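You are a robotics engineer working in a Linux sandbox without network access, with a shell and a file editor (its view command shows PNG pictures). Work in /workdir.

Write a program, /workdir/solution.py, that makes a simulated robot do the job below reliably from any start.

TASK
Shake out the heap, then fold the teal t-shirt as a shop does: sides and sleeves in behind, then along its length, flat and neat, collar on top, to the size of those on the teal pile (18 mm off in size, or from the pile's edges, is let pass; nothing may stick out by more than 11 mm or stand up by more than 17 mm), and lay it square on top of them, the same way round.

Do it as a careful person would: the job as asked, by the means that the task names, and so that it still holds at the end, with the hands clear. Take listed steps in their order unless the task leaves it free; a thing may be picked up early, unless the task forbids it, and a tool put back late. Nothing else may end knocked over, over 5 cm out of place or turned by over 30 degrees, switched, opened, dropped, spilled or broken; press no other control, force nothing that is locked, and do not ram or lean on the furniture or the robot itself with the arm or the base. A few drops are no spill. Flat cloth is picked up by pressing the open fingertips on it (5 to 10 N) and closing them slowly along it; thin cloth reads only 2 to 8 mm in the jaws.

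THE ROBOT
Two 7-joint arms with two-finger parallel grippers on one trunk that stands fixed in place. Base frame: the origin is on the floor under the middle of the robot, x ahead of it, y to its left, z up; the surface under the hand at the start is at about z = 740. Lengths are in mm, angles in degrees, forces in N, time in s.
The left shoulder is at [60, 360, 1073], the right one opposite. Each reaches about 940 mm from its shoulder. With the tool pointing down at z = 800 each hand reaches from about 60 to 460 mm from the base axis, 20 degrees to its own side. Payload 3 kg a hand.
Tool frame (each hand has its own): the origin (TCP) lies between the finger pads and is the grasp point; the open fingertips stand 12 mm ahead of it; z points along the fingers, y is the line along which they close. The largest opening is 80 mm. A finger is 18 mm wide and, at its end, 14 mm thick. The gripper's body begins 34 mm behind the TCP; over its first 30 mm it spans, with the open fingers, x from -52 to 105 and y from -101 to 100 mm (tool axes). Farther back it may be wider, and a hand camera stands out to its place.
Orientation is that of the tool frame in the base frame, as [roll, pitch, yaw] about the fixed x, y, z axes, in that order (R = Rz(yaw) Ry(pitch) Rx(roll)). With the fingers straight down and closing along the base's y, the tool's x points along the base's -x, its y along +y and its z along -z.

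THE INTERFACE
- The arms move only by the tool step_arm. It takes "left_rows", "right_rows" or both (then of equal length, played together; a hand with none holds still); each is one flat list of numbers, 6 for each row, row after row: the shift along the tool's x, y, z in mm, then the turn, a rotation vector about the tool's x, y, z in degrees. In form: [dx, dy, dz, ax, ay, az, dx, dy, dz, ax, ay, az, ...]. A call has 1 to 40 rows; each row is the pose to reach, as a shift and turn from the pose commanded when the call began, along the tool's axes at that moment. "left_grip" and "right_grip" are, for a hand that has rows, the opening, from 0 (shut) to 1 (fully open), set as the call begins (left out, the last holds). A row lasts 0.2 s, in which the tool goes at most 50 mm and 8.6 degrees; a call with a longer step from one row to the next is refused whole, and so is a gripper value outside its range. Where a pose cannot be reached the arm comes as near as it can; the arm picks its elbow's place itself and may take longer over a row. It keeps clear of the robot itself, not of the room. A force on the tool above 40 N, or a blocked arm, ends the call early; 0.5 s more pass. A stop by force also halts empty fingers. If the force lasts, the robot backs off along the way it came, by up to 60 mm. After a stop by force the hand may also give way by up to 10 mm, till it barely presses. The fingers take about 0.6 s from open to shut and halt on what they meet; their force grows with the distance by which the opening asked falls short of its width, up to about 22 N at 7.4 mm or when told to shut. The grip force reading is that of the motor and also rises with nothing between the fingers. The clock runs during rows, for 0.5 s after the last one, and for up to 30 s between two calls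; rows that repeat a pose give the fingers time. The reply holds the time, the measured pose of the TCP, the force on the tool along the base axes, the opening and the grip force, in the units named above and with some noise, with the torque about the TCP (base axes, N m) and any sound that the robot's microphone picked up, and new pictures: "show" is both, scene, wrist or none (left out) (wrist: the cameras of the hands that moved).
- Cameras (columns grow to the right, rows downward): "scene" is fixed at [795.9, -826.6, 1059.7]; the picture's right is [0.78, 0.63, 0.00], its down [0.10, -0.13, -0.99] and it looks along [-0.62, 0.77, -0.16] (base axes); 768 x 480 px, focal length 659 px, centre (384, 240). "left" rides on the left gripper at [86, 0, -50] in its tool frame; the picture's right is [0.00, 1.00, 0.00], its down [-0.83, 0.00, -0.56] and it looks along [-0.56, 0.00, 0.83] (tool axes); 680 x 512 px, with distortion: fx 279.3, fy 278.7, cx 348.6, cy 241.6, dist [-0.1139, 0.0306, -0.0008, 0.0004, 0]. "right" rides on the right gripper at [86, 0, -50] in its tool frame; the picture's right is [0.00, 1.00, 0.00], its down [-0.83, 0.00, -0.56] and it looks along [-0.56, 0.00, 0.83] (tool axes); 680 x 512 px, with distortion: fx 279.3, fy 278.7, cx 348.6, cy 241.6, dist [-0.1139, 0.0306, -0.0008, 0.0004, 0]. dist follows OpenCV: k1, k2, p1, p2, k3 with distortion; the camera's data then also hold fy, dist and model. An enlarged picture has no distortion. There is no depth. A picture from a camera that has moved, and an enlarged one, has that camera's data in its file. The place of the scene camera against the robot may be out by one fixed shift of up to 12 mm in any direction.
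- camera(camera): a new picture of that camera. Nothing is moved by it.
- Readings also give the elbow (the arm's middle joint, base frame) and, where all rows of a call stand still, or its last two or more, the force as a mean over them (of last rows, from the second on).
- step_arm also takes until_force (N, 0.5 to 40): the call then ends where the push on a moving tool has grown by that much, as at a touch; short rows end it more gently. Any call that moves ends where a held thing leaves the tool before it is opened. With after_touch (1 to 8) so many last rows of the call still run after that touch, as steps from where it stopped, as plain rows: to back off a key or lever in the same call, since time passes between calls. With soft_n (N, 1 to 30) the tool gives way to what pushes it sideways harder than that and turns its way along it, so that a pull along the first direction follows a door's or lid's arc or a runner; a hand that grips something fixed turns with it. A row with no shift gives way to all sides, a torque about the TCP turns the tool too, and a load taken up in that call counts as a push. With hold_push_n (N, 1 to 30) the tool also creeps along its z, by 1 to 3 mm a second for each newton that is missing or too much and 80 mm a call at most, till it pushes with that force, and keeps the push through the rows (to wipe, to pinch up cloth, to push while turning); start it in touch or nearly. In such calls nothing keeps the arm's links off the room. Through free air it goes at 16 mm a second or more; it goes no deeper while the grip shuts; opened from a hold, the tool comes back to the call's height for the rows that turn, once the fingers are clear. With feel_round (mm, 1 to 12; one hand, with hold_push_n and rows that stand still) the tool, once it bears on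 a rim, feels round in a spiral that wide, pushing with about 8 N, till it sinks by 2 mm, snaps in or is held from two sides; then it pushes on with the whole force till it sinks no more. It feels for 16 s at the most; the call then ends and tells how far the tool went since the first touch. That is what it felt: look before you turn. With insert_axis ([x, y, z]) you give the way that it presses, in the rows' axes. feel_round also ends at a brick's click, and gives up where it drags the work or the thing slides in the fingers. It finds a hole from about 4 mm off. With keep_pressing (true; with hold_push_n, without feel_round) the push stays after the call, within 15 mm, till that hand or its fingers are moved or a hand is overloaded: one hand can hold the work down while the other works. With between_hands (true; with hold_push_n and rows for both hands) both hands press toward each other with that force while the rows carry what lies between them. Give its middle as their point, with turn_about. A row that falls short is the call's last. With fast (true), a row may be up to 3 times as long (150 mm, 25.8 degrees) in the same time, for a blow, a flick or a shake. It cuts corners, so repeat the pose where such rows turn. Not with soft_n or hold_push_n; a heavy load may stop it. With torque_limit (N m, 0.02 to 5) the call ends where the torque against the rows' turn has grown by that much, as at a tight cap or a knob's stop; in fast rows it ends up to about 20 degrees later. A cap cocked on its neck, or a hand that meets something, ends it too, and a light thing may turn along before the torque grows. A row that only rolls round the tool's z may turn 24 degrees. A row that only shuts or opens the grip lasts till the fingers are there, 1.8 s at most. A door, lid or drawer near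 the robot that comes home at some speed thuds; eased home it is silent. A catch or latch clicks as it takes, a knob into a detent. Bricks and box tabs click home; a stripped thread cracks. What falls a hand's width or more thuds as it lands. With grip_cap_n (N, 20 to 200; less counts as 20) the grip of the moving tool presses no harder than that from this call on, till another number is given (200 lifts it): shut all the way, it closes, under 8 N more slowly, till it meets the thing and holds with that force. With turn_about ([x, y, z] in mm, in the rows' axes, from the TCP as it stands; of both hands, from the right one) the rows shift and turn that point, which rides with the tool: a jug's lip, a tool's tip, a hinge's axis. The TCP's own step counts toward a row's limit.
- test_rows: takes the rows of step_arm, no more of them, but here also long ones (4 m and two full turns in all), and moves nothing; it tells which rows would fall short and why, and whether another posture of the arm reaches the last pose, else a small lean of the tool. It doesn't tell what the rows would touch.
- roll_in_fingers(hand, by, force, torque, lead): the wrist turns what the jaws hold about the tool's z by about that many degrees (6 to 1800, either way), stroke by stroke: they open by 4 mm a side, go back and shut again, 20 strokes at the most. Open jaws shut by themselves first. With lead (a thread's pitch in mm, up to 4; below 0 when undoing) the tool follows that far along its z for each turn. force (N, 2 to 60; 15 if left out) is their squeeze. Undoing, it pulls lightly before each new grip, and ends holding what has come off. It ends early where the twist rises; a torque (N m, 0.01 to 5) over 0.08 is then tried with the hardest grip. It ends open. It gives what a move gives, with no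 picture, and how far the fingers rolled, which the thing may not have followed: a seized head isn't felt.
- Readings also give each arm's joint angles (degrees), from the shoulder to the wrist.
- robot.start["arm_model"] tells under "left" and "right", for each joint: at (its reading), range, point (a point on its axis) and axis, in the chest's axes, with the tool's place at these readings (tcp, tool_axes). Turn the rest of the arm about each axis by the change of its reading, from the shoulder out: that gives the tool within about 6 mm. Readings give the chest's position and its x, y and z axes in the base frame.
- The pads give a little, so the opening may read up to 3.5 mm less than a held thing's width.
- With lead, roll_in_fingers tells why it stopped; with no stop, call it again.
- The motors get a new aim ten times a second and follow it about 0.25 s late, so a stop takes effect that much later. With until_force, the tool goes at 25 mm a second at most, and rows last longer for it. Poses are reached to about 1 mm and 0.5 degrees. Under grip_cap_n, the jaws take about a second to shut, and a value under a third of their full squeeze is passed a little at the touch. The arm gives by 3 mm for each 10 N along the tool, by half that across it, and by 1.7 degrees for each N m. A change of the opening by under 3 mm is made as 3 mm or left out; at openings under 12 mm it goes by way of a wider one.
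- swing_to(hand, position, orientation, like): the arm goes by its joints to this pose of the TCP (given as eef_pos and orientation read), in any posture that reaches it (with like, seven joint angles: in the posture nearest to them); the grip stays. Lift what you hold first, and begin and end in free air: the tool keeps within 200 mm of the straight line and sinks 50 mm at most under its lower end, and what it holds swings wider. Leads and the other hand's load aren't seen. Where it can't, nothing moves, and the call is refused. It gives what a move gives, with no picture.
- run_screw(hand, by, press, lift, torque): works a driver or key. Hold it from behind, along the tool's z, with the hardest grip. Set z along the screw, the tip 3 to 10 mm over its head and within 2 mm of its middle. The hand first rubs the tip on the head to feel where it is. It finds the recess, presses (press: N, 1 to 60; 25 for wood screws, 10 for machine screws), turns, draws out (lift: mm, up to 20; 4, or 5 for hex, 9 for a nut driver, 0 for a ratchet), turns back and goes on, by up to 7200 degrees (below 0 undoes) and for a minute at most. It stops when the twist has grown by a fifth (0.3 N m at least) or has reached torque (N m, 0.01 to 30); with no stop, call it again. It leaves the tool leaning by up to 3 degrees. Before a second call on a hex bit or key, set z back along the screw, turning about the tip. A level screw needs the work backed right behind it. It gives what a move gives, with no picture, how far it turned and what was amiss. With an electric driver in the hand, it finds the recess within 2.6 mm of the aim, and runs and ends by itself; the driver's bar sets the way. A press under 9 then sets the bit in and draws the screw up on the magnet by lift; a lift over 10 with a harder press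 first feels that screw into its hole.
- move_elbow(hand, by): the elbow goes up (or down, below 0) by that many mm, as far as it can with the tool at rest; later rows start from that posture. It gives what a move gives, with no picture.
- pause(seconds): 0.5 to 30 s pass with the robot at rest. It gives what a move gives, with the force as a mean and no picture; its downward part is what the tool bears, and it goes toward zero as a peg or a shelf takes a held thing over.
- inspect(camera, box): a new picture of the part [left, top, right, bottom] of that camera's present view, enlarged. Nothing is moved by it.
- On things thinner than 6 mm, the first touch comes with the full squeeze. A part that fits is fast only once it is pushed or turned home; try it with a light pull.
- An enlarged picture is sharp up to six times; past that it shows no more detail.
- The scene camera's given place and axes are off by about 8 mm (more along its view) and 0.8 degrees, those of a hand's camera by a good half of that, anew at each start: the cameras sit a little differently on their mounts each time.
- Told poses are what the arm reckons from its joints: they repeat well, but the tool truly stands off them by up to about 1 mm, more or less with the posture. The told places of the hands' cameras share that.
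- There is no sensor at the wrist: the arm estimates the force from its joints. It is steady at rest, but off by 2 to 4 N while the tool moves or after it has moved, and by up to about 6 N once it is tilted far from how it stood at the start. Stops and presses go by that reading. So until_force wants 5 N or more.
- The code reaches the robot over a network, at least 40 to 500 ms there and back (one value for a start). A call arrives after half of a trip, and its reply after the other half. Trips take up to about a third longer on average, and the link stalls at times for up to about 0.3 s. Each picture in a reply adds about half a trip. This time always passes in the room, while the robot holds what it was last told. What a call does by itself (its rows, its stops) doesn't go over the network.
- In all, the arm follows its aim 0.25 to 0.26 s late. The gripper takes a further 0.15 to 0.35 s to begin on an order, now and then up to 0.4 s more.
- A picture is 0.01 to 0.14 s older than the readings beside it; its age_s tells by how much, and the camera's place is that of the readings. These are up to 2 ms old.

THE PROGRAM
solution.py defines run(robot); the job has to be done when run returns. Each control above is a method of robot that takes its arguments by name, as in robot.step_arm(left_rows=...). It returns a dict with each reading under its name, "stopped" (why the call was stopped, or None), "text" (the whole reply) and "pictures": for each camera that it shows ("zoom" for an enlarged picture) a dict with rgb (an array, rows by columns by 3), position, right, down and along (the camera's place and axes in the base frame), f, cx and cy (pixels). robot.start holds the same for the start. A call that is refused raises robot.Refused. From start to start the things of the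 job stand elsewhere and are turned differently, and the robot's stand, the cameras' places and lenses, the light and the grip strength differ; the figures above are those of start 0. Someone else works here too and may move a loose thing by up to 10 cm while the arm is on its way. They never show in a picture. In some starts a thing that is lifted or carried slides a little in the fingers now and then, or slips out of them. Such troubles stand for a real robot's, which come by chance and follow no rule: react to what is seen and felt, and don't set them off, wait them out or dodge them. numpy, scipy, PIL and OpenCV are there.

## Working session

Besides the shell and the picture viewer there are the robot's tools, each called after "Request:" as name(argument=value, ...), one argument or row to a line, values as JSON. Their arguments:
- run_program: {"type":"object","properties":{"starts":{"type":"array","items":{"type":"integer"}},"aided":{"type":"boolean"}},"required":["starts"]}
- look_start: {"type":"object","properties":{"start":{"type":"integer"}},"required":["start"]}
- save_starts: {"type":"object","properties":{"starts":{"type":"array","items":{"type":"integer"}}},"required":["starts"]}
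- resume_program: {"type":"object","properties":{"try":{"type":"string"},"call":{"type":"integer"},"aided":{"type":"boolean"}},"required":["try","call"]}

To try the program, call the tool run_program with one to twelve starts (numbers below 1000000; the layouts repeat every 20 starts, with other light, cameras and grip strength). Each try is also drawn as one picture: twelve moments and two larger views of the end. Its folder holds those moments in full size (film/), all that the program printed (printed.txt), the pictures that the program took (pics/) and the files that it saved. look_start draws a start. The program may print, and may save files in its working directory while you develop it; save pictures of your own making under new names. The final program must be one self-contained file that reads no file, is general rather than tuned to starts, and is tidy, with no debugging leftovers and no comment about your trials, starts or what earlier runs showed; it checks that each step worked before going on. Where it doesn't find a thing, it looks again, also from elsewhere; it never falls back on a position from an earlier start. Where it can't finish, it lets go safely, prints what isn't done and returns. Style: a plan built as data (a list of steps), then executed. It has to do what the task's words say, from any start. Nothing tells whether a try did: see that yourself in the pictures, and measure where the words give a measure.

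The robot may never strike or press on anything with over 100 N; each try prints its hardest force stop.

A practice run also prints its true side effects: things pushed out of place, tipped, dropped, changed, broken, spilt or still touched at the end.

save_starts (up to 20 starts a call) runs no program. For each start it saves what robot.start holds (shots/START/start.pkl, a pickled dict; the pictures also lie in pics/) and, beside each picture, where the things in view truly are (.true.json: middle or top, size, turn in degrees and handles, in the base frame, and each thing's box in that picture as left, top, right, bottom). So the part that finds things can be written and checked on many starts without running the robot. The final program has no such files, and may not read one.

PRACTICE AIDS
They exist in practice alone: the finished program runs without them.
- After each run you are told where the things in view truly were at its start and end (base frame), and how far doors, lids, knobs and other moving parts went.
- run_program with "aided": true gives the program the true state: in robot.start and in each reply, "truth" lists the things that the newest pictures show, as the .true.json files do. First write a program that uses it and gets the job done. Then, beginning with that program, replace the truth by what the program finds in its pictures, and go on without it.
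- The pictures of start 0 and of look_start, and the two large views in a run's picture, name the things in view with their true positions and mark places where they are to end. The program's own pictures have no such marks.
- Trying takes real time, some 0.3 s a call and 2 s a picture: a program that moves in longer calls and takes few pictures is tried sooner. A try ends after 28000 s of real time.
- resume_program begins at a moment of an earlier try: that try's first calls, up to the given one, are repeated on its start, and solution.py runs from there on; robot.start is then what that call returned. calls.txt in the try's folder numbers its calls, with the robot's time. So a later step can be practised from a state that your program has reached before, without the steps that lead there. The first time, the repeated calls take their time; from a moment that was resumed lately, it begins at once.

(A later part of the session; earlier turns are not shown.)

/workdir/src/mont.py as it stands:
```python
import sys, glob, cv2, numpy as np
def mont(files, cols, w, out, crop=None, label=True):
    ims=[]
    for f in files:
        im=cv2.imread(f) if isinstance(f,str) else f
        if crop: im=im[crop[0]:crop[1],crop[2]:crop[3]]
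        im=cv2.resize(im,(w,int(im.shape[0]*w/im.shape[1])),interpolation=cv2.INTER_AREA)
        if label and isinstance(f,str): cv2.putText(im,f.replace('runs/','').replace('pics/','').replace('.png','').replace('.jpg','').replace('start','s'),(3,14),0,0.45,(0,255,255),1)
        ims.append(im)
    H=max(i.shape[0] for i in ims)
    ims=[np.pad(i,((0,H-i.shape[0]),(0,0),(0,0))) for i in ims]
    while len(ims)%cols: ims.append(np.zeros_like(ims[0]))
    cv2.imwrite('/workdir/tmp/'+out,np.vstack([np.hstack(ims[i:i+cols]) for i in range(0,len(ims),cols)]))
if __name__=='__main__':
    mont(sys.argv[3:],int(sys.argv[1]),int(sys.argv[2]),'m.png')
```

View /workdir/tmp/m.png

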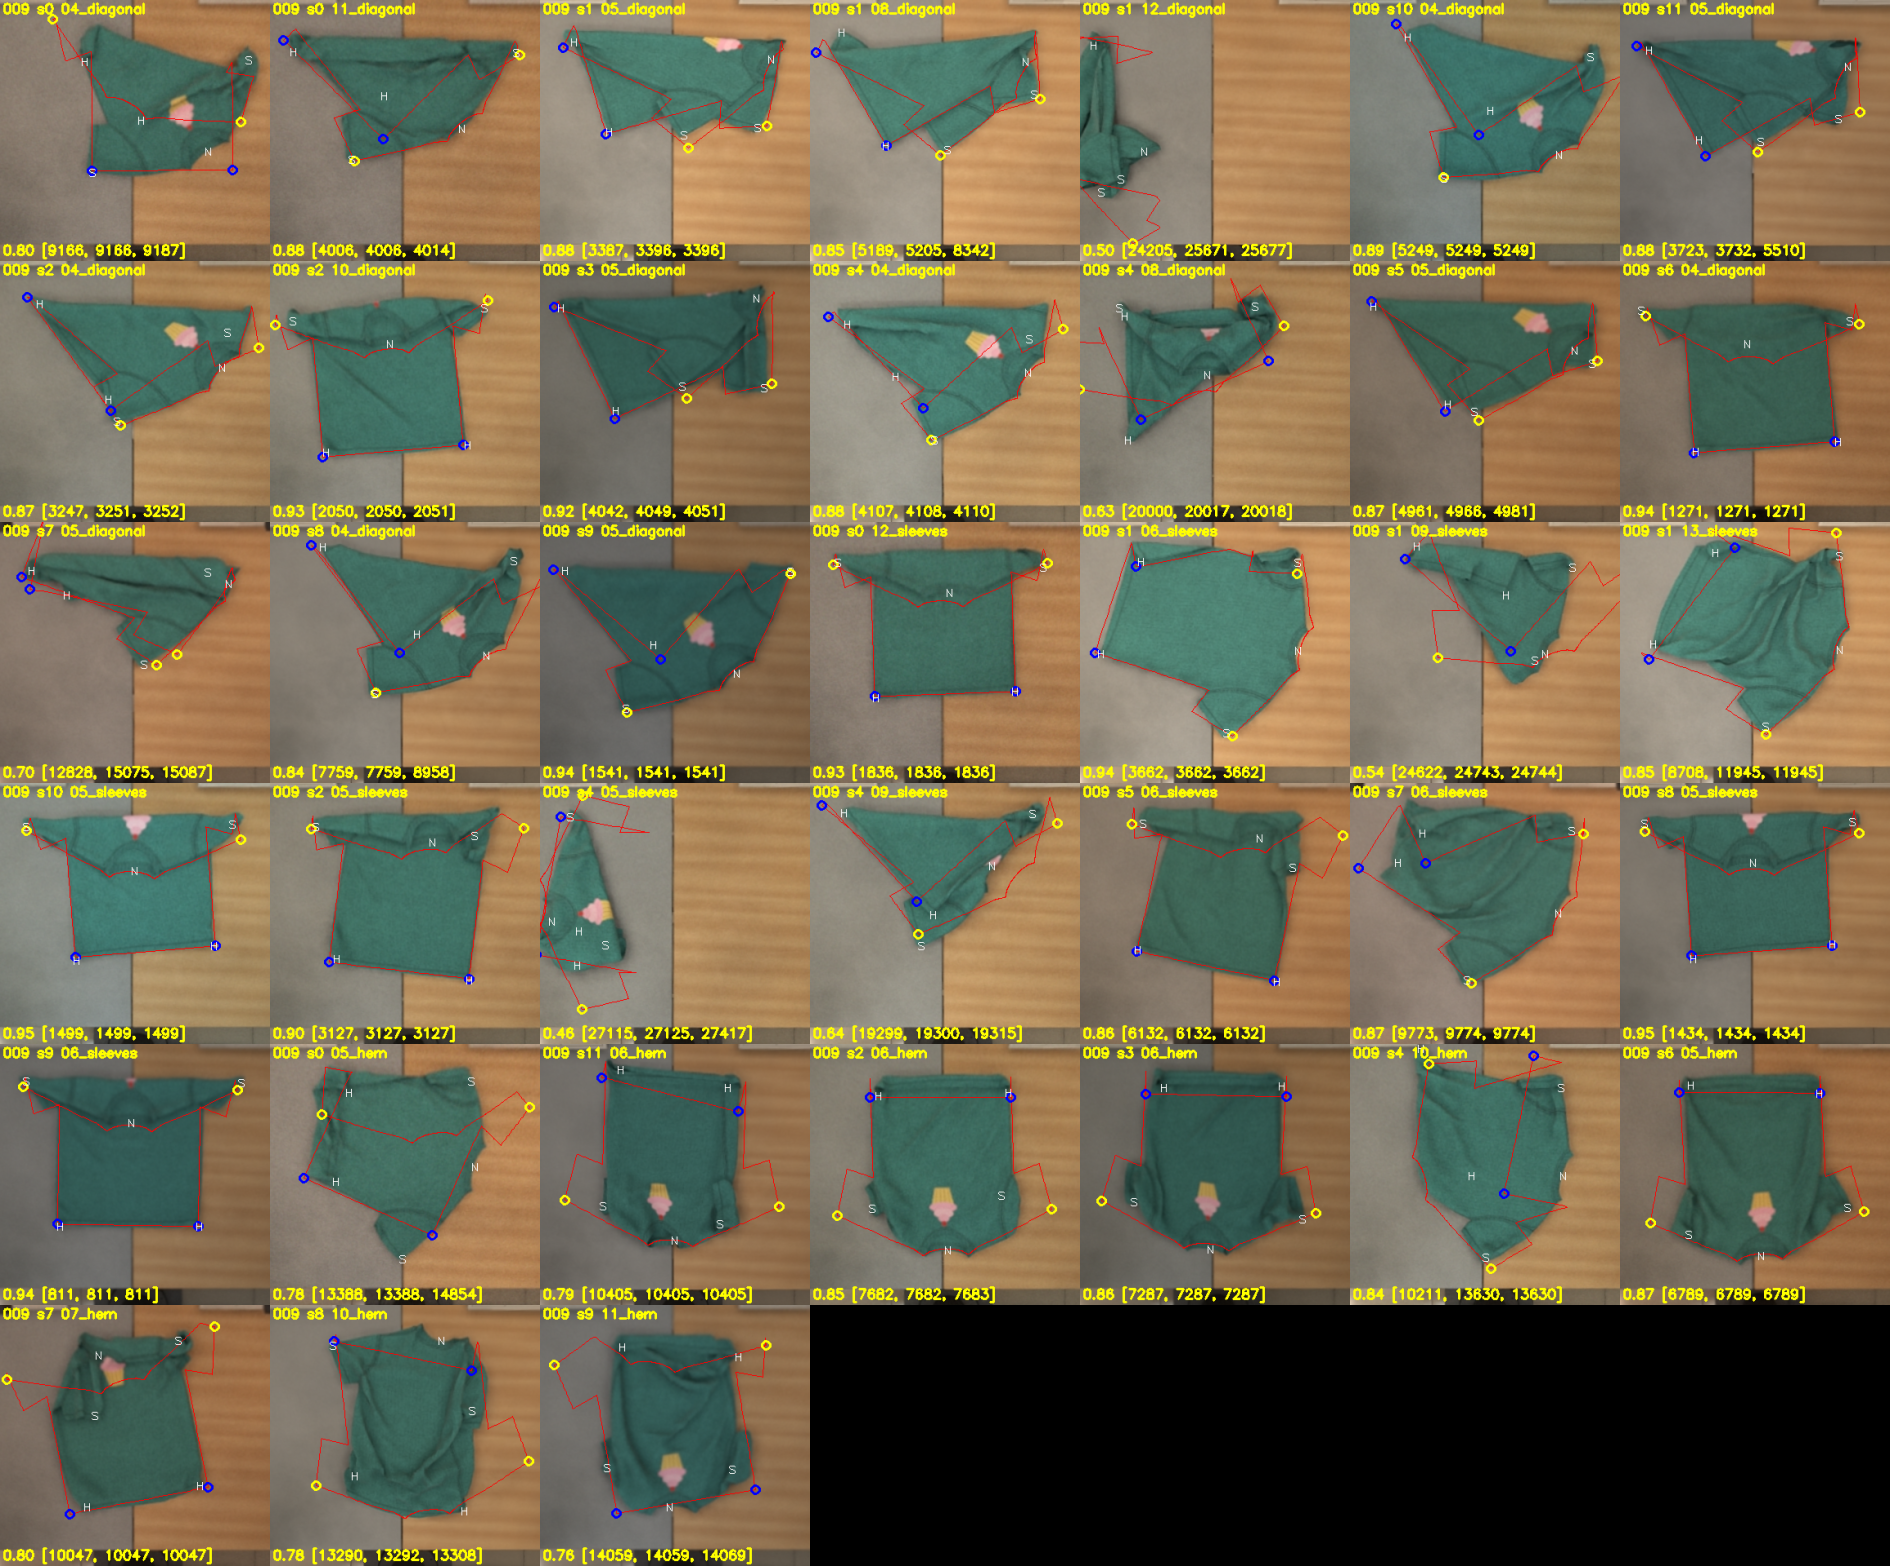

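```bash
cd /workdir && ls -la src tmp | head -80 && cat src/lib.py
```

```text
src:
total 124
drwxr-xr-x 2 agent agent  4096 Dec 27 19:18 .
drwxr-xr-x 8 agent agent  4096 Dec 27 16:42 ..
-rw-r--r-- 1 agent agent  3321 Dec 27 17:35 cal.py
-rw-r--r-- 1 agent agent  1075 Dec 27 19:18 choose.py
-rw-r--r-- 1 agent agent   730 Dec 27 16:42 e1.py
-rw-r--r-- 1 agent agent  1681 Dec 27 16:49 e2.py
-rw-r--r-- 1 agent agent  4074 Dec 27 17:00 e3.py
-rw-r--r-- 1 agent agent   967 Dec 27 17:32 e4.py
-rw-r--r-- 1 agent agent 18776 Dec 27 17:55 e5.py
-rw-r--r-- 1 agent agent  1501 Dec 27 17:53 e6.py
-rw-r--r-- 1 agent agent   329 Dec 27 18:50 e7.py
-rw-r--r-- 1 agent agent  4291 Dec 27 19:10 e8.py
-rw-r--r-- 1 agent agent  5035 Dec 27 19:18 fit.py
-rw-r--r-- 1 agent agent  1566 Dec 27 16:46 kin.py
-rw-r--r-- 1 agent agent  6693 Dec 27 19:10 lib.py
-rw-r--r-- 1 agent agent  6338 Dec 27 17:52 mock.py
-rw-r--r-- 1 agent agent   882 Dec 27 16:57 mont.py
-rw-r--r-- 1 agent agent   846 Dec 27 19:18 offl.py
-rw-r--r-- 1 agent agent   807 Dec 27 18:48 strip.py
-rw-r--r-- 1 agent agent   573 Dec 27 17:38 variant.py
-rw-r--r-- 1 agent agent  1468 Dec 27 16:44 view.py
-rw-r--r-- 1 agent agent  7029 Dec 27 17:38 vis.py

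tmp:
total 13376
drwxr-xr-x 3 agent agent    4096 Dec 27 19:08 .
drwxr-xr-x 8 agent agent    4096 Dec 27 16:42 ..
-rw-r--r-- 1 agent agent 3329247 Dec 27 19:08 m.png
-rw-r--r-- 1 agent agent 1532340 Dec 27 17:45 m2.png
drwxr-xr-x 2 agent agent    4096 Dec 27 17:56 mock
-rw-r--r-- 1 agent agent   36198 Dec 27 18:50 sol_e5.py
-rw-r--r-- 1 agent agent 3629782 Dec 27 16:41 starts_a.png
-rw-r--r-- 1 agent agent 3748570 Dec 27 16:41 starts_b.png
-rw-r--r-- 1 agent agent     848 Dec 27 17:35 t_cal.py
-rw-r--r-- 1 agent agent    2131 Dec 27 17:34 t_cal2.py
-rw-r--r-- 1 agent agent     789 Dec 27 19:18 t_fit.py
-rw-r--r-- 1 agent agent     759 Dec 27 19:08 t_reach.py
-rw-r--r-- 1 agent agent    1056 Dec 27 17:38 t_vis.py
-rw-r--r-- 1 agent agent 1375046 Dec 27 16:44 top.png
import time, json
import numpy as np
import cv2
from scipy import ndimage as ndi
from scipy.spatial.transform import Rotation as Rot

HANDS = ("left", "right")
SIDE = {"left": 1, "right": -1}
SHOULDER = {h: np.array([60.0, 360.0 * SIDE[h]]) for h in HANDS}
TABLE = 740.0
T0 = time.time()


def log(*a):
    with open("log.txt", "a") as f:
        print(*a, file=f)


def vec(*a):
    return np.array(a if len(a) > 1 else a[0], float)


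def unit(v):
    v = np.asarray(v, float)
    return v / np.linalg.norm(v)


def rot(axis, deg):
    return Rot.from_rotvec(np.radians(deg) * unit(axis)).as_matrix()


def wrap(a, centre=0.0, period=360.0):
    return (a - centre + period / 2) % period - period / 2 + centre


def heading(v):
    return float(np.degrees(np.arctan2(v[1], v[0])))


def other(h):
    return "left" if h == "right" else "right"


def at(xy, z):
    return vec(xy[0], xy[1], z)


DOWN = np.diag([-1.0, 1.0, -1.0])


def down(yaw=0.0, pitch=0.0, roll=0.0):
    return rot((0, 0, 1), yaw) @ rot((0, 1, 0), -pitch) @ rot((1, 0, 0), roll) @ DOWN


def lean(R, toward, deg):
    """Lean the fingertips toward a level direction."""
    return rot(np.cross((toward[0], toward[1], 0), (0, 0, 1)), deg) @ R if deg else R


def yaw_of(h, p, R):
    z = R[:, 2]
    ax = np.cross(z, (0, 0, -1))
    if np.linalg.norm(ax) > 1e-6:
        R = rot(ax, np.degrees(np.arccos(np.clip(-z[2], -1, 1)))) @ R
    return wrap(heading(-R[:, 0]), easy_yaw(h, p))


def easy_yaw(h, p):
    """The middle of the wrist's range with the hand at p."""
    return heading(vec(p)[:2] - SHOULDER[h]) - 45 * SIDE[h]


def in_reach(h, p):
    return 335 < np.linalg.norm(vec(p)[:2] - SHOULDER[h]) < 800


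class Trouble(Exception):
    """A step did not come out as it should.""" 


class Arms:
    def __init__(self, robot):
        self.robot = robot
        self.last = robot.start
        self.cmd = {h: self.pose(h) for h in HANDS}
        self.truth = self.boxes = None
        self.mounts = {h: np.zeros(6) for h in HANDS}
        self.n = 0

    def pose(self, h):
        return (vec(self.last[h + "_eef_pos"]),
                Rot.from_euler("xyz", self.last[h + "_orientation"], degrees=True).as_matrix())

    def note(self, r):
        self.n += 1
        for t in (r.get("truth") or []):
            if t.get("name") == "teal t-shirt":
                self.truth = t
        boxes = [(t["centre"], t["yaw"] + 90, t["tilt"]) for t in (r.get("truth") or []) if t.get("name", "").startswith("folded")]
        if boxes:
            self.boxes = boxes

    def picture(self, cam):
        r = self.robot.camera(camera=cam)
        self.note(r)
        return remount(r["pictures"][cam], self.mounts[cam])

    def rows(self, h, poses):
        p0, R0 = self.cmd[h]
        out = []
        for p, R in poses:
            out += list(R0.T @ (p - p0)) + list(Rot.from_matrix(R0.T @ R).as_rotvec(degrees=True))
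        return [round(float(x), 2) for x in out]

    def sync(self, h, aim, exact):
        p, R = self.pose(h)
        w = Rot.from_matrix(aim[1].T @ R).as_rotvec()
        force = vec(self.last[h + "_force"])
        p = p - 0.2 * force * (np.linalg.norm(force) > 4)
        if np.linalg.norm(w) > np.radians(2):
            self.cmd[h] = (p, R)
        else:
            gain = 0.6 if exact and np.linalg.norm(p - aim[0]) < 5 else 1.0
            self.cmd[h] = (aim[0] + gain * (p - aim[0]), aim[1] @ Rot.from_rotvec(0.25 * w).as_matrix())

    def play(self, paths, grip=None, tag="", **kw):
        n = len(next(iter(paths.values())))
        size = int(np.ceil(n / np.ceil(n / 40)))
        for i in range(0, n, size):
            args = {h + "_rows": self.rows(h, p[i:i + size]) for h, p in paths.items()}
            for h, g in (grip or {}).items():
                args[h + "_grip"] = g
            r = self.last = self.robot.step_arm(**args, **kw)
            self.note(r)
            s = f"#{self.n} {tag} t={r['time']:.1f} wall={time.time() - T0:.0f} stop={r['stopped']}"
            for h in paths:
                aim = paths[h][i:i + size][-1]
                self.sync(h, aim, not r["stopped"] and "hold_push_n" not in kw)
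                p, R = self.pose(h)
                s += (f"\n   {h[0]} p={r[h + '_eef_pos']} err={np.linalg.norm(p - aim[0]):.1f}/{np.degrees(Rot.from_matrix(R.T @ aim[1]).magnitude()):.1f} F={r[h + '_force']} w={r[h + '_gripper_width']} q={[round(x) for x in r[h + '_joint angles']]}")
            extra = [l for l in r["text"].split("\n") if not l.startswith(("time", "left", "right", "chest"))]
            log(s, *extra)
            if self.truth:
                log("   T", [[round(x) for x in c] for c in self.truth["own_corners"] + [self.truth["neck"]]], self.truth["lies_open"], self.truth["top_z"])
            if r["stopped"]:
                break
            for h in paths:
                if np.linalg.norm(self.pose(h)[0][:2] - paths[h][i:i + size][-1][0][:2]) > 25:
                    raise Trouble(f"the {h} hand did not get there")
        return self.last

    def path(self, goals, step=45.0, turn=8.0, hold=0):
        goals = {h: g if isinstance(g, list) else [g] for h, g in goals.items()}
        cur = {h: self.cmd[h] for h in goals}
        paths = {h: [] for h in goals}
        for k in range(max(len(g) for g in goals.values())):
            seg = {}
            n = 1
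            for h, g in goals.items():
                p, R = g[min(k, len(g) - 1)]
                p = cur[h][0] if p is None else vec(p)
                R = cur[h][1] if R is None else R
                y0, y1 = yaw_of(h, *cur[h]), yaw_of(h, p, R)
                t0 = Rot.from_matrix(cur[h][1] @ down(y0).T).as_rotvec()
                t1 = Rot.from_matrix(R @ down(y1).T).as_rotvec()
                angle = np.hypot(y1 - y0, np.degrees(np.linalg.norm(t1 - t0)))
                if abs(y1 - y0) > 1:
                    angle *= 1.0 + 0.25 * min(1.0, max(np.linalg.norm(t0), np.linalg.norm(t1)))
                n = max(n, int(np.ceil(np.linalg.norm(p - cur[h][0]) / step)), int(np.ceil(angle / turn)))
                seg[h] = (p, R, y0, y1, t0, t1)
            for h, (p, R, y0, y1, t0, t1) in seg.items():
                p0 = cur[h][0]
                for s in np.arange(1, n + 1) / n:
                    paths[h].append((p0 + (p - p0) * s, Rot.from_rotvec(t0 + (t1 - t0) * s).as_matrix() @ down(y0 + (y1 - y0) * s)))
                cur[h] = (p, R)
        for h in paths:
            paths[h] += [paths[h][-1]] * hold
        return paths

    def move(self, goals, step=45.0, turn=8.0, hold=0, **kw):
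        return self.play(self.path(goals, step, turn, hold), **kw)

    def width(self, h):
        return self.last[h + "_gripper_width"]
```

```bash
cd /workdir && cat src/vis.py src/cal.py src/variant.py
```

```text
# ---------------------------------------------------------------- vision
X0, X1, Y0, Y1, PX = 150.0, 950.0, -1100.0, 700.0, 2.0


def project(p, P):
    Q = P - p["position"]
    z = Q @ p["along"]
    x, y = Q @ p["right"] / z, Q @ p["down"] / z
    inside = (z > 0) & (x * x + y * y < 3.5)
    if p.get("dist") is not None:
        k1, k2, p1, p2, k3 = p["dist"]
        r2 = x * x + y * y
        g = 1 + k1 * r2 + k2 * r2 ** 2 + k3 * r2 ** 3
        x, y = x * g + 2 * p1 * x * y + p2 * (r2 + 2 * x * x), y * g + p1 * (r2 + 2 * y * y) + 2 * p2 * x * y
    return np.where(inside, p["f"] * x + p["cx"], -1e4), p.get("fy", p["f"]) * y + p["cy"]


def plan_view(p, z=TABLE + 4):
    X, Y = np.meshgrid(np.arange(X1, X0, -PX), np.arange(Y1, Y0, -PX), indexing="ij")
    u, v = project(p, np.stack([X, Y, np.full_like(X, z)], -1))
    return cv2.remap(p["rgb"], u.astype("f4"), v.astype("f4"), cv2.INTER_LINEAR)


def to_xy(rc):
    return vec(X1, Y1) - PX * np.asarray(rc, float)


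def to_px(xy):
    r, c = (vec(X1, Y1) - np.asarray(xy)[:2]) / PX
    return int(round(c)), int(round(r))


def left_of(u):
    return vec(-u[1], u[0])


def toward(deg):
    return vec(np.cos(np.radians(deg)), np.sin(np.radians(deg)))


class Patch:
    """A piece of teal cloth as it shows from above."""

    def __init__(self, mask, pink, holes, image):
        self.mask, self.image = mask, image
        self.points = to_xy(np.argwhere(mask))
        rim = max(cv2.findContours(mask.astype("u1"), cv2.RETR_EXTERNAL, cv2.CHAIN_APPROX_NONE)[0], key=len)
        self.rim = to_xy(rim[:, 0, ::-1])
        self.middle = self.points.mean(0)
        self.area = len(self.points) * PX ** 2
        self.pink = to_xy(np.argwhere(mask & pink))
        self.print = to_xy(np.argwhere(mask & holes))
        self.shows_print = len(self.pink) * PX ** 2 > 250

    def outward(self, tip, reach=45):
        d = np.linalg.norm(self.points - tip, axis=1)
        return unit(tip - self.points[d < d.min() + reach].mean(0))

    def farthest(self, origin):
        return self.rim[np.argmax(np.linalg.norm(self.rim - origin[:2], axis=1))]

    def extreme(self, direction):
        return self.rim[np.argmax(self.rim @ direction)]

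    def covers(self, xy):
        rc = ((vec(X1, Y1) - xy) / PX).reshape(-1, 2)
        return ndi.map_coordinates(self.mask.astype("f4"), rc.T, order=1).reshape(np.shape(xy)[:-1]) > 0.5

    def edge(self, start, direction, limit=400):
        """The last point of the cloth on a ray."""
        ray = start + np.arange(0, limit, 0.5)[:, None] * direction
        on = np.nonzero(self.covers(ray))[0]
        return ray[on[-1]] if len(on) else start


def patches(pic, z=TABLE + 4):
    image = plan_view(pic, z)
    r, g, b = np.moveaxis(cv2.GaussianBlur(image.astype("f4"), (0, 0), 0.7), -1, 0)
    teal = ndi.binary_opening((g - r > 0.11 * (g + r) + 2) & (g > 0.85 * b))
    pink = ndi.binary_opening((r - g > 0.06 * (r + g)) & (b > 0.86 * g) & (r > 1.5 * np.median(r[teal]) + 30), iterations=2) if teal.any() else teal
    pink = ndi.binary_propagation(pink & ndi.binary_dilation(teal, iterations=4), mask=pink) & ndi.binary_dilation(teal, iterations=18)
    whole = ndi.binary_fill_holes(teal | (ndi.binary_dilation(pink, iterations=2) & ndi.binary_closing(teal | pink, iterations=3)))
    labels, n = ndi.label(whole)
    sizes = np.bincount(labels.ravel(), teal.ravel())[1:] * PX ** 2
    return [Patch(labels == 1 + k, pink, ~teal, image) for k in np.argsort(-sizes) if sizes[k] > 8000]


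def box_of(patch, along):
    """Middle, direction, length and width of the rectangle round a folded shirt that lies about along this direction."""
    u = unit(along)
    for _ in range(3):
        v = left_of(u)
        s, t = patch.points @ u, patch.points @ v
        stations = np.linspace(s.min() + 25, s.max() - 45, 12)
        sides = np.array([[t[np.abs(s - k) < 4].min(), t[np.abs(s - k) < 4].max()] for k in stations])
        slope = np.polyfit(stations, sides.mean(1), 1)[0]
        u = unit(u + slope * v)
    v = left_of(u)
    s, t = patch.points @ u, patch.points @ v
    lo, hi = np.percentile(s, [0.5, 99.8])
    a, b = np.percentile(t, [0.7, 99.3])
    return u * (lo + hi) / 2 + v * (a + b) / 2, u, hi - lo + 3, b - a + 3


def find_hem(patch):
    """The best square end of the outline: (fit, left corner, right corner), seen with the hem at the bottom."""
    best = (0.0, None, None)
    for deg in range(0, 360, 20):
        up = toward(deg)
        for _ in range(3):
            a, b = patch.extreme(left_of(up) - 1.3 * up), patch.extreme(-left_of(up) - 1.3 * up)
            if np.linalg.norm(a - b) < 200:
                break
            up = -left_of(unit(a - b))
        width = np.linalg.norm(a - b)
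        if not 260 < width < 385:
            continue
        s, t = np.meshgrid(np.arange(-25, 200, 5.0), np.arange(-30, width + 31, 5.0))
        for shear in (-0.2, -0.1, 0.0, 0.1, 0.2):
            on = patch.covers(b + s[..., None] * up + (t + shear * s)[..., None] * left_of(up))
            inner, outer = (s > 8) & (t > 8) & (t < width - 8), (s < -12) | (t < -14) | (t > width + 14)
            fit = on[inner].mean() ** 2 * (1 - on[outer].mean())
            if fit > best[0]:
                best = (fit, a, b)
    return best


NECKLINE = np.array([(0, -15), (20, -14), (40, -9), (55, 0), (64, -7), (80, -18), (110, -31), (140, -44)], float)


def find_neck(patch, hem_middle, up):
    """The neckline and shoulders at the far end from the hem: (misfit, middle between the collar's points, up)."""
    t = np.arange(-135, 136, 5.0)
    shape = np.interp(np.abs(t), *NECKLINE.T)
    lateral = np.arange(-220, 221, 5.0)
    top = np.array([(patch.edge(hem_middle + k * left_of(up), up, 600) - hem_middle) @ up for k in lateral])
    fits = []
    for shift in np.arange(-70, 71, 2.0):
        seen = np.interp(t + shift, lateral, top) - shape
        basis = np.column_stack([np.ones_like(t), t, (t / 135) ** 2])
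        c = np.linalg.lstsq(basis, seen, rcond=None)[0]
        fits.append((np.std(seen - basis @ c) + 0.1 * abs(c[2]) + 3 * abs(c[1]), shift, c[0], c[1]))
    misfit, shift, length, slope = min(fits)
    return misfit, hem_middle + length * up + shift * left_of(up), unit(up - slope * left_of(up))


NSAVE = [0]


def dump(name, patch, pts=(), truth=None):
    im = patch.image.copy()
    cv2.imwrite(f"raw{NSAVE[0]:02d}_{name}.png", im[..., ::-1])
    cv2.drawContours(im, cv2.findContours(patch.mask.astype("u1"), cv2.RETR_EXTERNAL, cv2.CHAIN_APPROX_NONE)[0], -1, (255, 255, 0), 1)
    for q in pts:
        cv2.circle(im, to_px(q), 3, (255, 0, 0), -1)
    if truth:
        for q, s in zip(truth["own_corners"] + [truth["neck"]], ("H1", "H2", "S1", "S2", "N")):
            cv2.drawMarker(im, to_px(q), (255, 255, 255), 0, 5)
            cv2.putText(im, s, tuple(np.add(to_px(q), 4)), 0, 0.4, (255, 255, 255))
        json.dump(truth, open(f"dbg{NSAVE[0]:02d}_{name}.json", "w"))
    cv2.imwrite(f"dbg{NSAVE[0]:02d}_{name}.png", im[..., ::-1])
    NSAVE[0] += 1


# ---------------------------------------------------------------- calibration
from itertools import combinations
from scipy.optimize import least_squares


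SP, SR = 0.6, 0.08


def axes(pic):
    return np.column_stack([pic["right"], pic["down"], pic["along"]])


def remount(pic, error):
    """The picture with its camera shifted (mm) and turned (degrees) in the camera's own axes."""
    R = axes(pic)
    turned = R @ Rot.from_rotvec(error[3:], degrees=True).as_matrix()
    return dict(pic, position=pic["position"] + R @ error[:3], right=turned[:, 0], down=turned[:, 1], along=turned[:, 2])


def sight_lines(pic, pixels):
    K = np.array([[pic["f"], 0, pic["cx"]], [0, pic.get("fy", pic["f"]), pic["cy"]], [0, 0, 1]])
    flat = cv2.undistortPointsIter(np.float64(pixels).reshape(-1, 1, 2), K, vec(pic.get("dist", np.zeros(5))), None, None,
                                   (cv2.TERM_CRITERIA_COUNT, 20, 0))
    rays = np.column_stack([flat.reshape(-1, 2), np.ones(len(flat))])
    return rays / np.linalg.norm(rays, axis=1, keepdims=True)


def mount_errors(shots):
    """How each hand camera sits on its mount, from sight lines that must meet. shots: list of (hand, picture)."""
    sift = cv2.SIFT_create(1200, contrastThreshold=0.02, enable_precise_upscale=True)
    found = []
    for _, pic in shots:
        keys, desc = sift.detectAndCompute(cv2.cvtColor(pic["rgb"], cv2.COLOR_RGB2GRAY), None)
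        found.append((sight_lines(pic, [k.pt for k in keys]), desc))

    def misses(cams, i, j, a, b):
        a, b = a @ axes(cams[i]).T, b @ axes(cams[j]).T
        base, n = cams[j]["position"] - cams[i]["position"], np.cross(a, b)
        sine = np.linalg.norm(n, axis=1) + 1e-9
        da, db = (np.sum(np.cross(base, r) * n, 1) / sine ** 2 for r in (b, a))
        usable = (sine > 0.1) & (np.minimum(da, db) > 200) & (np.maximum(da, db) < 1500)
        return np.degrees(n @ base / sine / np.hypot(da, db)), usable

    def cameras(x):
        errors = x.reshape(-1, 6)
        return [remount(pic, errors[HANDS.index(h)] + own) for (h, pic), own in zip(shots, errors[2:])]

    pairs = []
    for i, j in combinations(range(len(shots)), 2):
        good = [m for m, n in cv2.BFMatcher().knnMatch(found[i][1], found[j][1], k=2) if m.distance < 0.75 * n.distance]
        if len(good) >= 8:
            pairs.append((i, j, found[i][0][[m.queryIdx for m in good]], found[j][0][[m.trainIdx for m in good]]))
    prior = np.r_[np.tile([3, 3, 7, 0.3, 0.3, 0.3], 2), np.tile([SP, SP, SP, SR, SR, SR], len(shots))]
    x = np.zeros(len(prior))
    for gate in (2.0, 0.5, 0.3):
        cams, kept = cameras(x), []
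        for i, j, a, b in pairs:
            miss, usable = misses(cams, i, j, a, b)
            ok = usable & (np.abs(miss) < gate)
            if ok.sum() >= 5:
                kept.append((i, j, a[ok][::1 + ok.sum() // 60], b[ok][::1 + ok.sum() // 60]))

        def cost(x):
            cams = cameras(x)
            return np.concatenate([x / prior] + [misses(cams, *k)[0] / 0.08 for k in kept])

        x = least_squares(cost, x, loss="soft_l1", x_scale=prior, ftol=1e-4).x
    log("calibration", sum(len(k[2]) for k in kept), np.round(np.std(cost(x)[len(x):]) * 0.08, 3), x[:12].round(2).tolist(), x[12:].reshape(-1, 6).std(0).round(2))
    return dict(zip(HANDS, x.reshape(-1, 6)))


LAYOUTS = np.array([[334, -511, 1060], [336, -507, 1103], [314, -419, 1090], [402, -539, 1030], [383, -448, 1037], [385, -550, 1029], [365, -564, 1067], [375, -557, 1015], [374, -454, 1050], [396, -432, 1110], [370, -469, 1115], [302, -456, 1094], [375, -432, 1084], [327, -495, 1108], [429, -517, 1018], [431, -538, 1064], [436, -525, 1025], [390, -546, 1015], [373, -559, 1016], [433, -460, 1051]])


def layout(robot):
    d = np.linalg.norm(LAYOUTS - vec(robot.start["right_eef_pos"]), axis=1)
    log("layout", d.argmin(), round(d.min()))
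    return int(d.argmin())
```

```bash
cd /workdir && cat src/fit.py src/choose.py src/offl.py tmp/t_fit.py
```

```text
# ---------------------------------------------------------------- the shirt's shape
# Half of a flat t-shirt's outline: (from the hem, from the middle line).
HALF = np.array([(0, 172), (293, 172), (270, 235), (383, 262), (444, 140), (470, 80), (488, 55), (479, 40), (474, 20), (473, 0)], float)
OUTLINE = np.vstack([HALF, HALF[-2::-1] * (1, -1)])
MARKS = {"hem": HALF[0], "cuff": HALF[2], "sleeve": HALF[3], "shoulder": HALF[4], "collar": HALF[6]}


def signed_distance(mask, cell):
    return cell * np.where(mask, 0.5 - ndi.distance_transform_edt(mask), ndi.distance_transform_edt(~mask) - 0.5)


FIELD = signed_distance(cv2.fillPoly(np.zeros((700, 700), "u1"), [np.int32(np.round((OUTLINE[:, ::-1] + (700, 450)) * 8))], 1, shift=4) > 0, 2.0)


def off_shirt(st):
    """How far points in the flat shirt's own axes lie outside its outline."""
    return ndi.map_coordinates(FIELD, np.moveaxis((st + (450, 700)) / 2, -1, 0), order=1, mode="nearest")


class Lay:
    """The flat shirt, folded once along a line (or not at all) and laid on the table.

    x: the heading and offset of the line on the shirt, then the heading and place of the line on the table."""

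    def __init__(self, x):
        self.x = x
        self.own = np.array([toward(x[0]), left_of(toward(x[0]))])
        self.own_origin = vec(270, 0) - x[1] * self.own[1]
        self.axes = np.array([toward(x[2]), left_of(toward(x[2]))])
        self.origin = vec(x[3:])

    def layers(self, xy):
        ab = (xy - self.origin) @ self.axes.T
        return [np.maximum(off_shirt(self.own_origin + (ab * (1, s)) @ self.own), -ab[..., 1]) for s in (1, -1)]

    def off(self, xy):
        return np.minimum(*self.layers(xy))

    def side(self, st):
        """How far points of the flat shirt lie from the line, below 0 on the part that is turned over."""
        return (st - self.own_origin) @ self.own[1]

    def place(self, st):
        """Where points of the flat shirt lie, and whether they are on the part that is turned over."""
        ab = (st - self.own_origin) @ self.own.T
        turned = ab[..., 1] < 0
        return self.origin + np.stack([ab[..., 0], np.abs(ab[..., 1])], -1) @ self.axes, turned


def fit_lay(patch, line=90):
    """The lay that explains an outline best, and its misfit. line: about how the fold runs on the table."""
    k = np.arange(-360, 361, 12.0)
    grid = np.stack(np.meshgrid(k, k), -1).reshape(-1, 2)
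    if not hasattr(fit_lay, "shapes"):
        fit_lay.shapes, fit_lay.lines = [], []
        for angle in range(0, 360, 6):
            for offset in range(0, 301, 15):
                lay = Lay((angle, offset, 0, 0, 0))
                middle = (grid + (0, 300))[lay.off(grid + (0, 300)) < 0].mean(0)
                fit_lay.shapes.append(lay.off(grid + middle) < 0)
                fit_lay.lines.append((angle, offset, middle))
        fit_lay.shapes = np.array(fit_lay.shapes, "f4")
    turns = line + np.arange(-20, 21, 4)
    seen = np.array([patch.covers(patch.middle + grid @ np.array([toward(a), left_of(toward(a))])) for a in turns], "f4")
    common = fit_lay.shapes @ seen.T
    share = common / (fit_lay.shapes.sum(1)[:, None] + seen.sum(1) - common)
    field = signed_distance(patch.mask, PX)
    rim = patch.rim[::4]
    dense = np.vstack([np.linspace(a, b, int(np.linalg.norm(a - b) / 12) + 1, endpoint=False) for a, b in zip(OUTLINE, np.roll(OUTLINE, -1, 0))])

    weight = np.where(np.abs(dense[:, 1]) > 180, 0.25, 1.0)

    def misses(x):
        lay = Lay(x)
        outside = ndi.map_coordinates(field, ((vec(X1, Y1) - lay.place(dense)[0]) / PX).T, order=1, mode="nearest")
        off = lay.off(rim)
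        return np.r_[np.where(off > 0, off, 0.6 * off), weight * np.maximum(outside, 0)]

    found, tried = [], []
    for i in np.argsort(-share.max(1))[:300]:
        angle, offset, middle = fit_lay.lines[i]
        turn = turns[share[i].argmax()]
        if len(tried) < 10 and all(max(abs(wrap(angle - a)), abs(offset - o) / 2.5, abs(wrap(turn - t))) > 20 for a, o, t in tried):
            tried.append((angle, offset, turn))
            x = (angle, offset, turn, *(patch.middle - middle @ np.array([toward(turn), left_of(toward(turn))])))
            best = least_squares(misses, x, loss="soft_l1", f_scale=5, x_scale=(1, 4, 1, 4, 4), diff_step=None, max_nfev=25)
            found.append((best.cost, Lay(best.x)))
    cost, lay = min(found, key=lambda f: f[0])
    return lay, cost / len(rim)


def corner_of(patch, lay, mark):
    """The corner of the outline at a mark of the flat shirt; None where it is hidden or lies on other cloth."""
    expected = lay.place(mark)[0]
    near = patch.rim[np.linalg.norm(patch.rim - expected, axis=1) < 75]
    if not len(near):
        return None
    corner = near[np.argmax(near @ unit(expected - patch.middle))]
    inner, turned = lay.place(mark + 12 * unit((270, 0) - mark))
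    covered = lay.layers(inner)[1 - int(turned)] < 0 and abs(lay.side(mark)) > 60
    return None if covered or np.linalg.norm(corner - expected) > 65 else corner


def next_hold(shirt, lay, misfit):
    """What to take hold of next: ("flat" | "hem" | "sleeves" | "hang", points)."""
    both = lambda name: [MARKS[name] * (1, s) for s in (1, -1)]
    if misfit < 45:
        if max(lay.side(m) for m in both("hem")) < 45 and min(lay.side(m) for m in both("cuff")) > 150:
            return "flat", None
        hems, tips = ([corner_of(shirt, lay, m) for m in both(name)] for name in ("hem", "sleeve"))
        hem_free = all(q is not None for q in hems) and np.linalg.norm(hems[0] - hems[1]) > 270
        if hem_free and min(lay.side(m) for m in both("hem")) > 150:
            return "hem", hems
        for k, mark in enumerate(both("shoulder")):
            if tips[k] is None and abs(lay.side(mark)) < 90:
                tips[k] = shirt.extreme(unit(lay.place(mark)[0] - shirt.middle) + 0.5 * vec(1, 0))
        if all(q is not None for q in tips) and np.linalg.norm(tips[0] - tips[1]) > 250:
            return "sleeves", tips
        if hem_free:
            return "hem", hems
    return "hang", [shirt.farthest(shirt.middle)]
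import sys,glob,re,json,time; sys.path.insert(0,'/workdir/src')
src=''.join(open(f'/workdir/src/{n}.py').read() for n in ('lib','vis','cal','fit','choose'))
exec(src)
from mont import mont
def load(f):
    global plan_view
    im=cv2.imread(f)[...,::-1].copy()
    plan_view=lambda p,z=0: im
    t=json.load(open(f.replace('raw','dbg').replace('.png','.json'))) if glob.glob(f.replace('raw','dbg').replace('.png','.json')) else None
    ps=[p for p in patches(None) if p.middle[1]>-480]
    return (ps[0] if ps else None),t
def tile(p,f,crop=(50,370,175,505)):
    im=p.image[...,::-1].copy()
    return im
def finish(im,f,extra=''):
    im=im[50:370,175:505].copy()
    cv2.putText(im,re.sub(r'.*runs/(\d+)_start(\d+)/raw(.*).png',r'\1 s\2 \3',f),(3,16),0,0.55,(0,255,255),2)
    cv2.putText(im,extra,(3,312),0,0.55,(0,255,255),2)
    return im
exec(open('/workdir/src/offl.py').read())
fs=sys.argv[1:] or sorted(glob.glob('runs/009_start*/raw*diag*.png'))+sorted(glob.glob('runs/009_start*/raw*_sleeves.png'))+sorted(glob.glob('runs/009_start*/raw*_hem.png'))[:40:3]
ims=[]
for f in fs:
    p,t=load(f); lay,cost=fit_lay(p); kind,pts=next_hold(p,lay,cost)
    im=tile(p,f)
    dense=np.vstack([np.linspace(a,b,30) for a,b in zip(OUTLINE,np.roll(OUTLINE,-1,0))])
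    cv2.polylines(im,[np.array([to_px(q) for q in lay.place(dense)[0]])],True,(0,0,255),1)
    for q in pts or []: cv2.circle(im,to_px(q),6,(0,255,255),2)
    if t:
      for q,s in zip(t['own_corners']+[t['neck']],'HHSSN'): cv2.putText(im,s,tuple(np.add(to_px(q),(-4,4))),0,0.45,(255,255,255),1)
    ims.append(finish(im,f,f'{cost:.0f} {kind}'))
mont(ims,7,270,'m.png')
```

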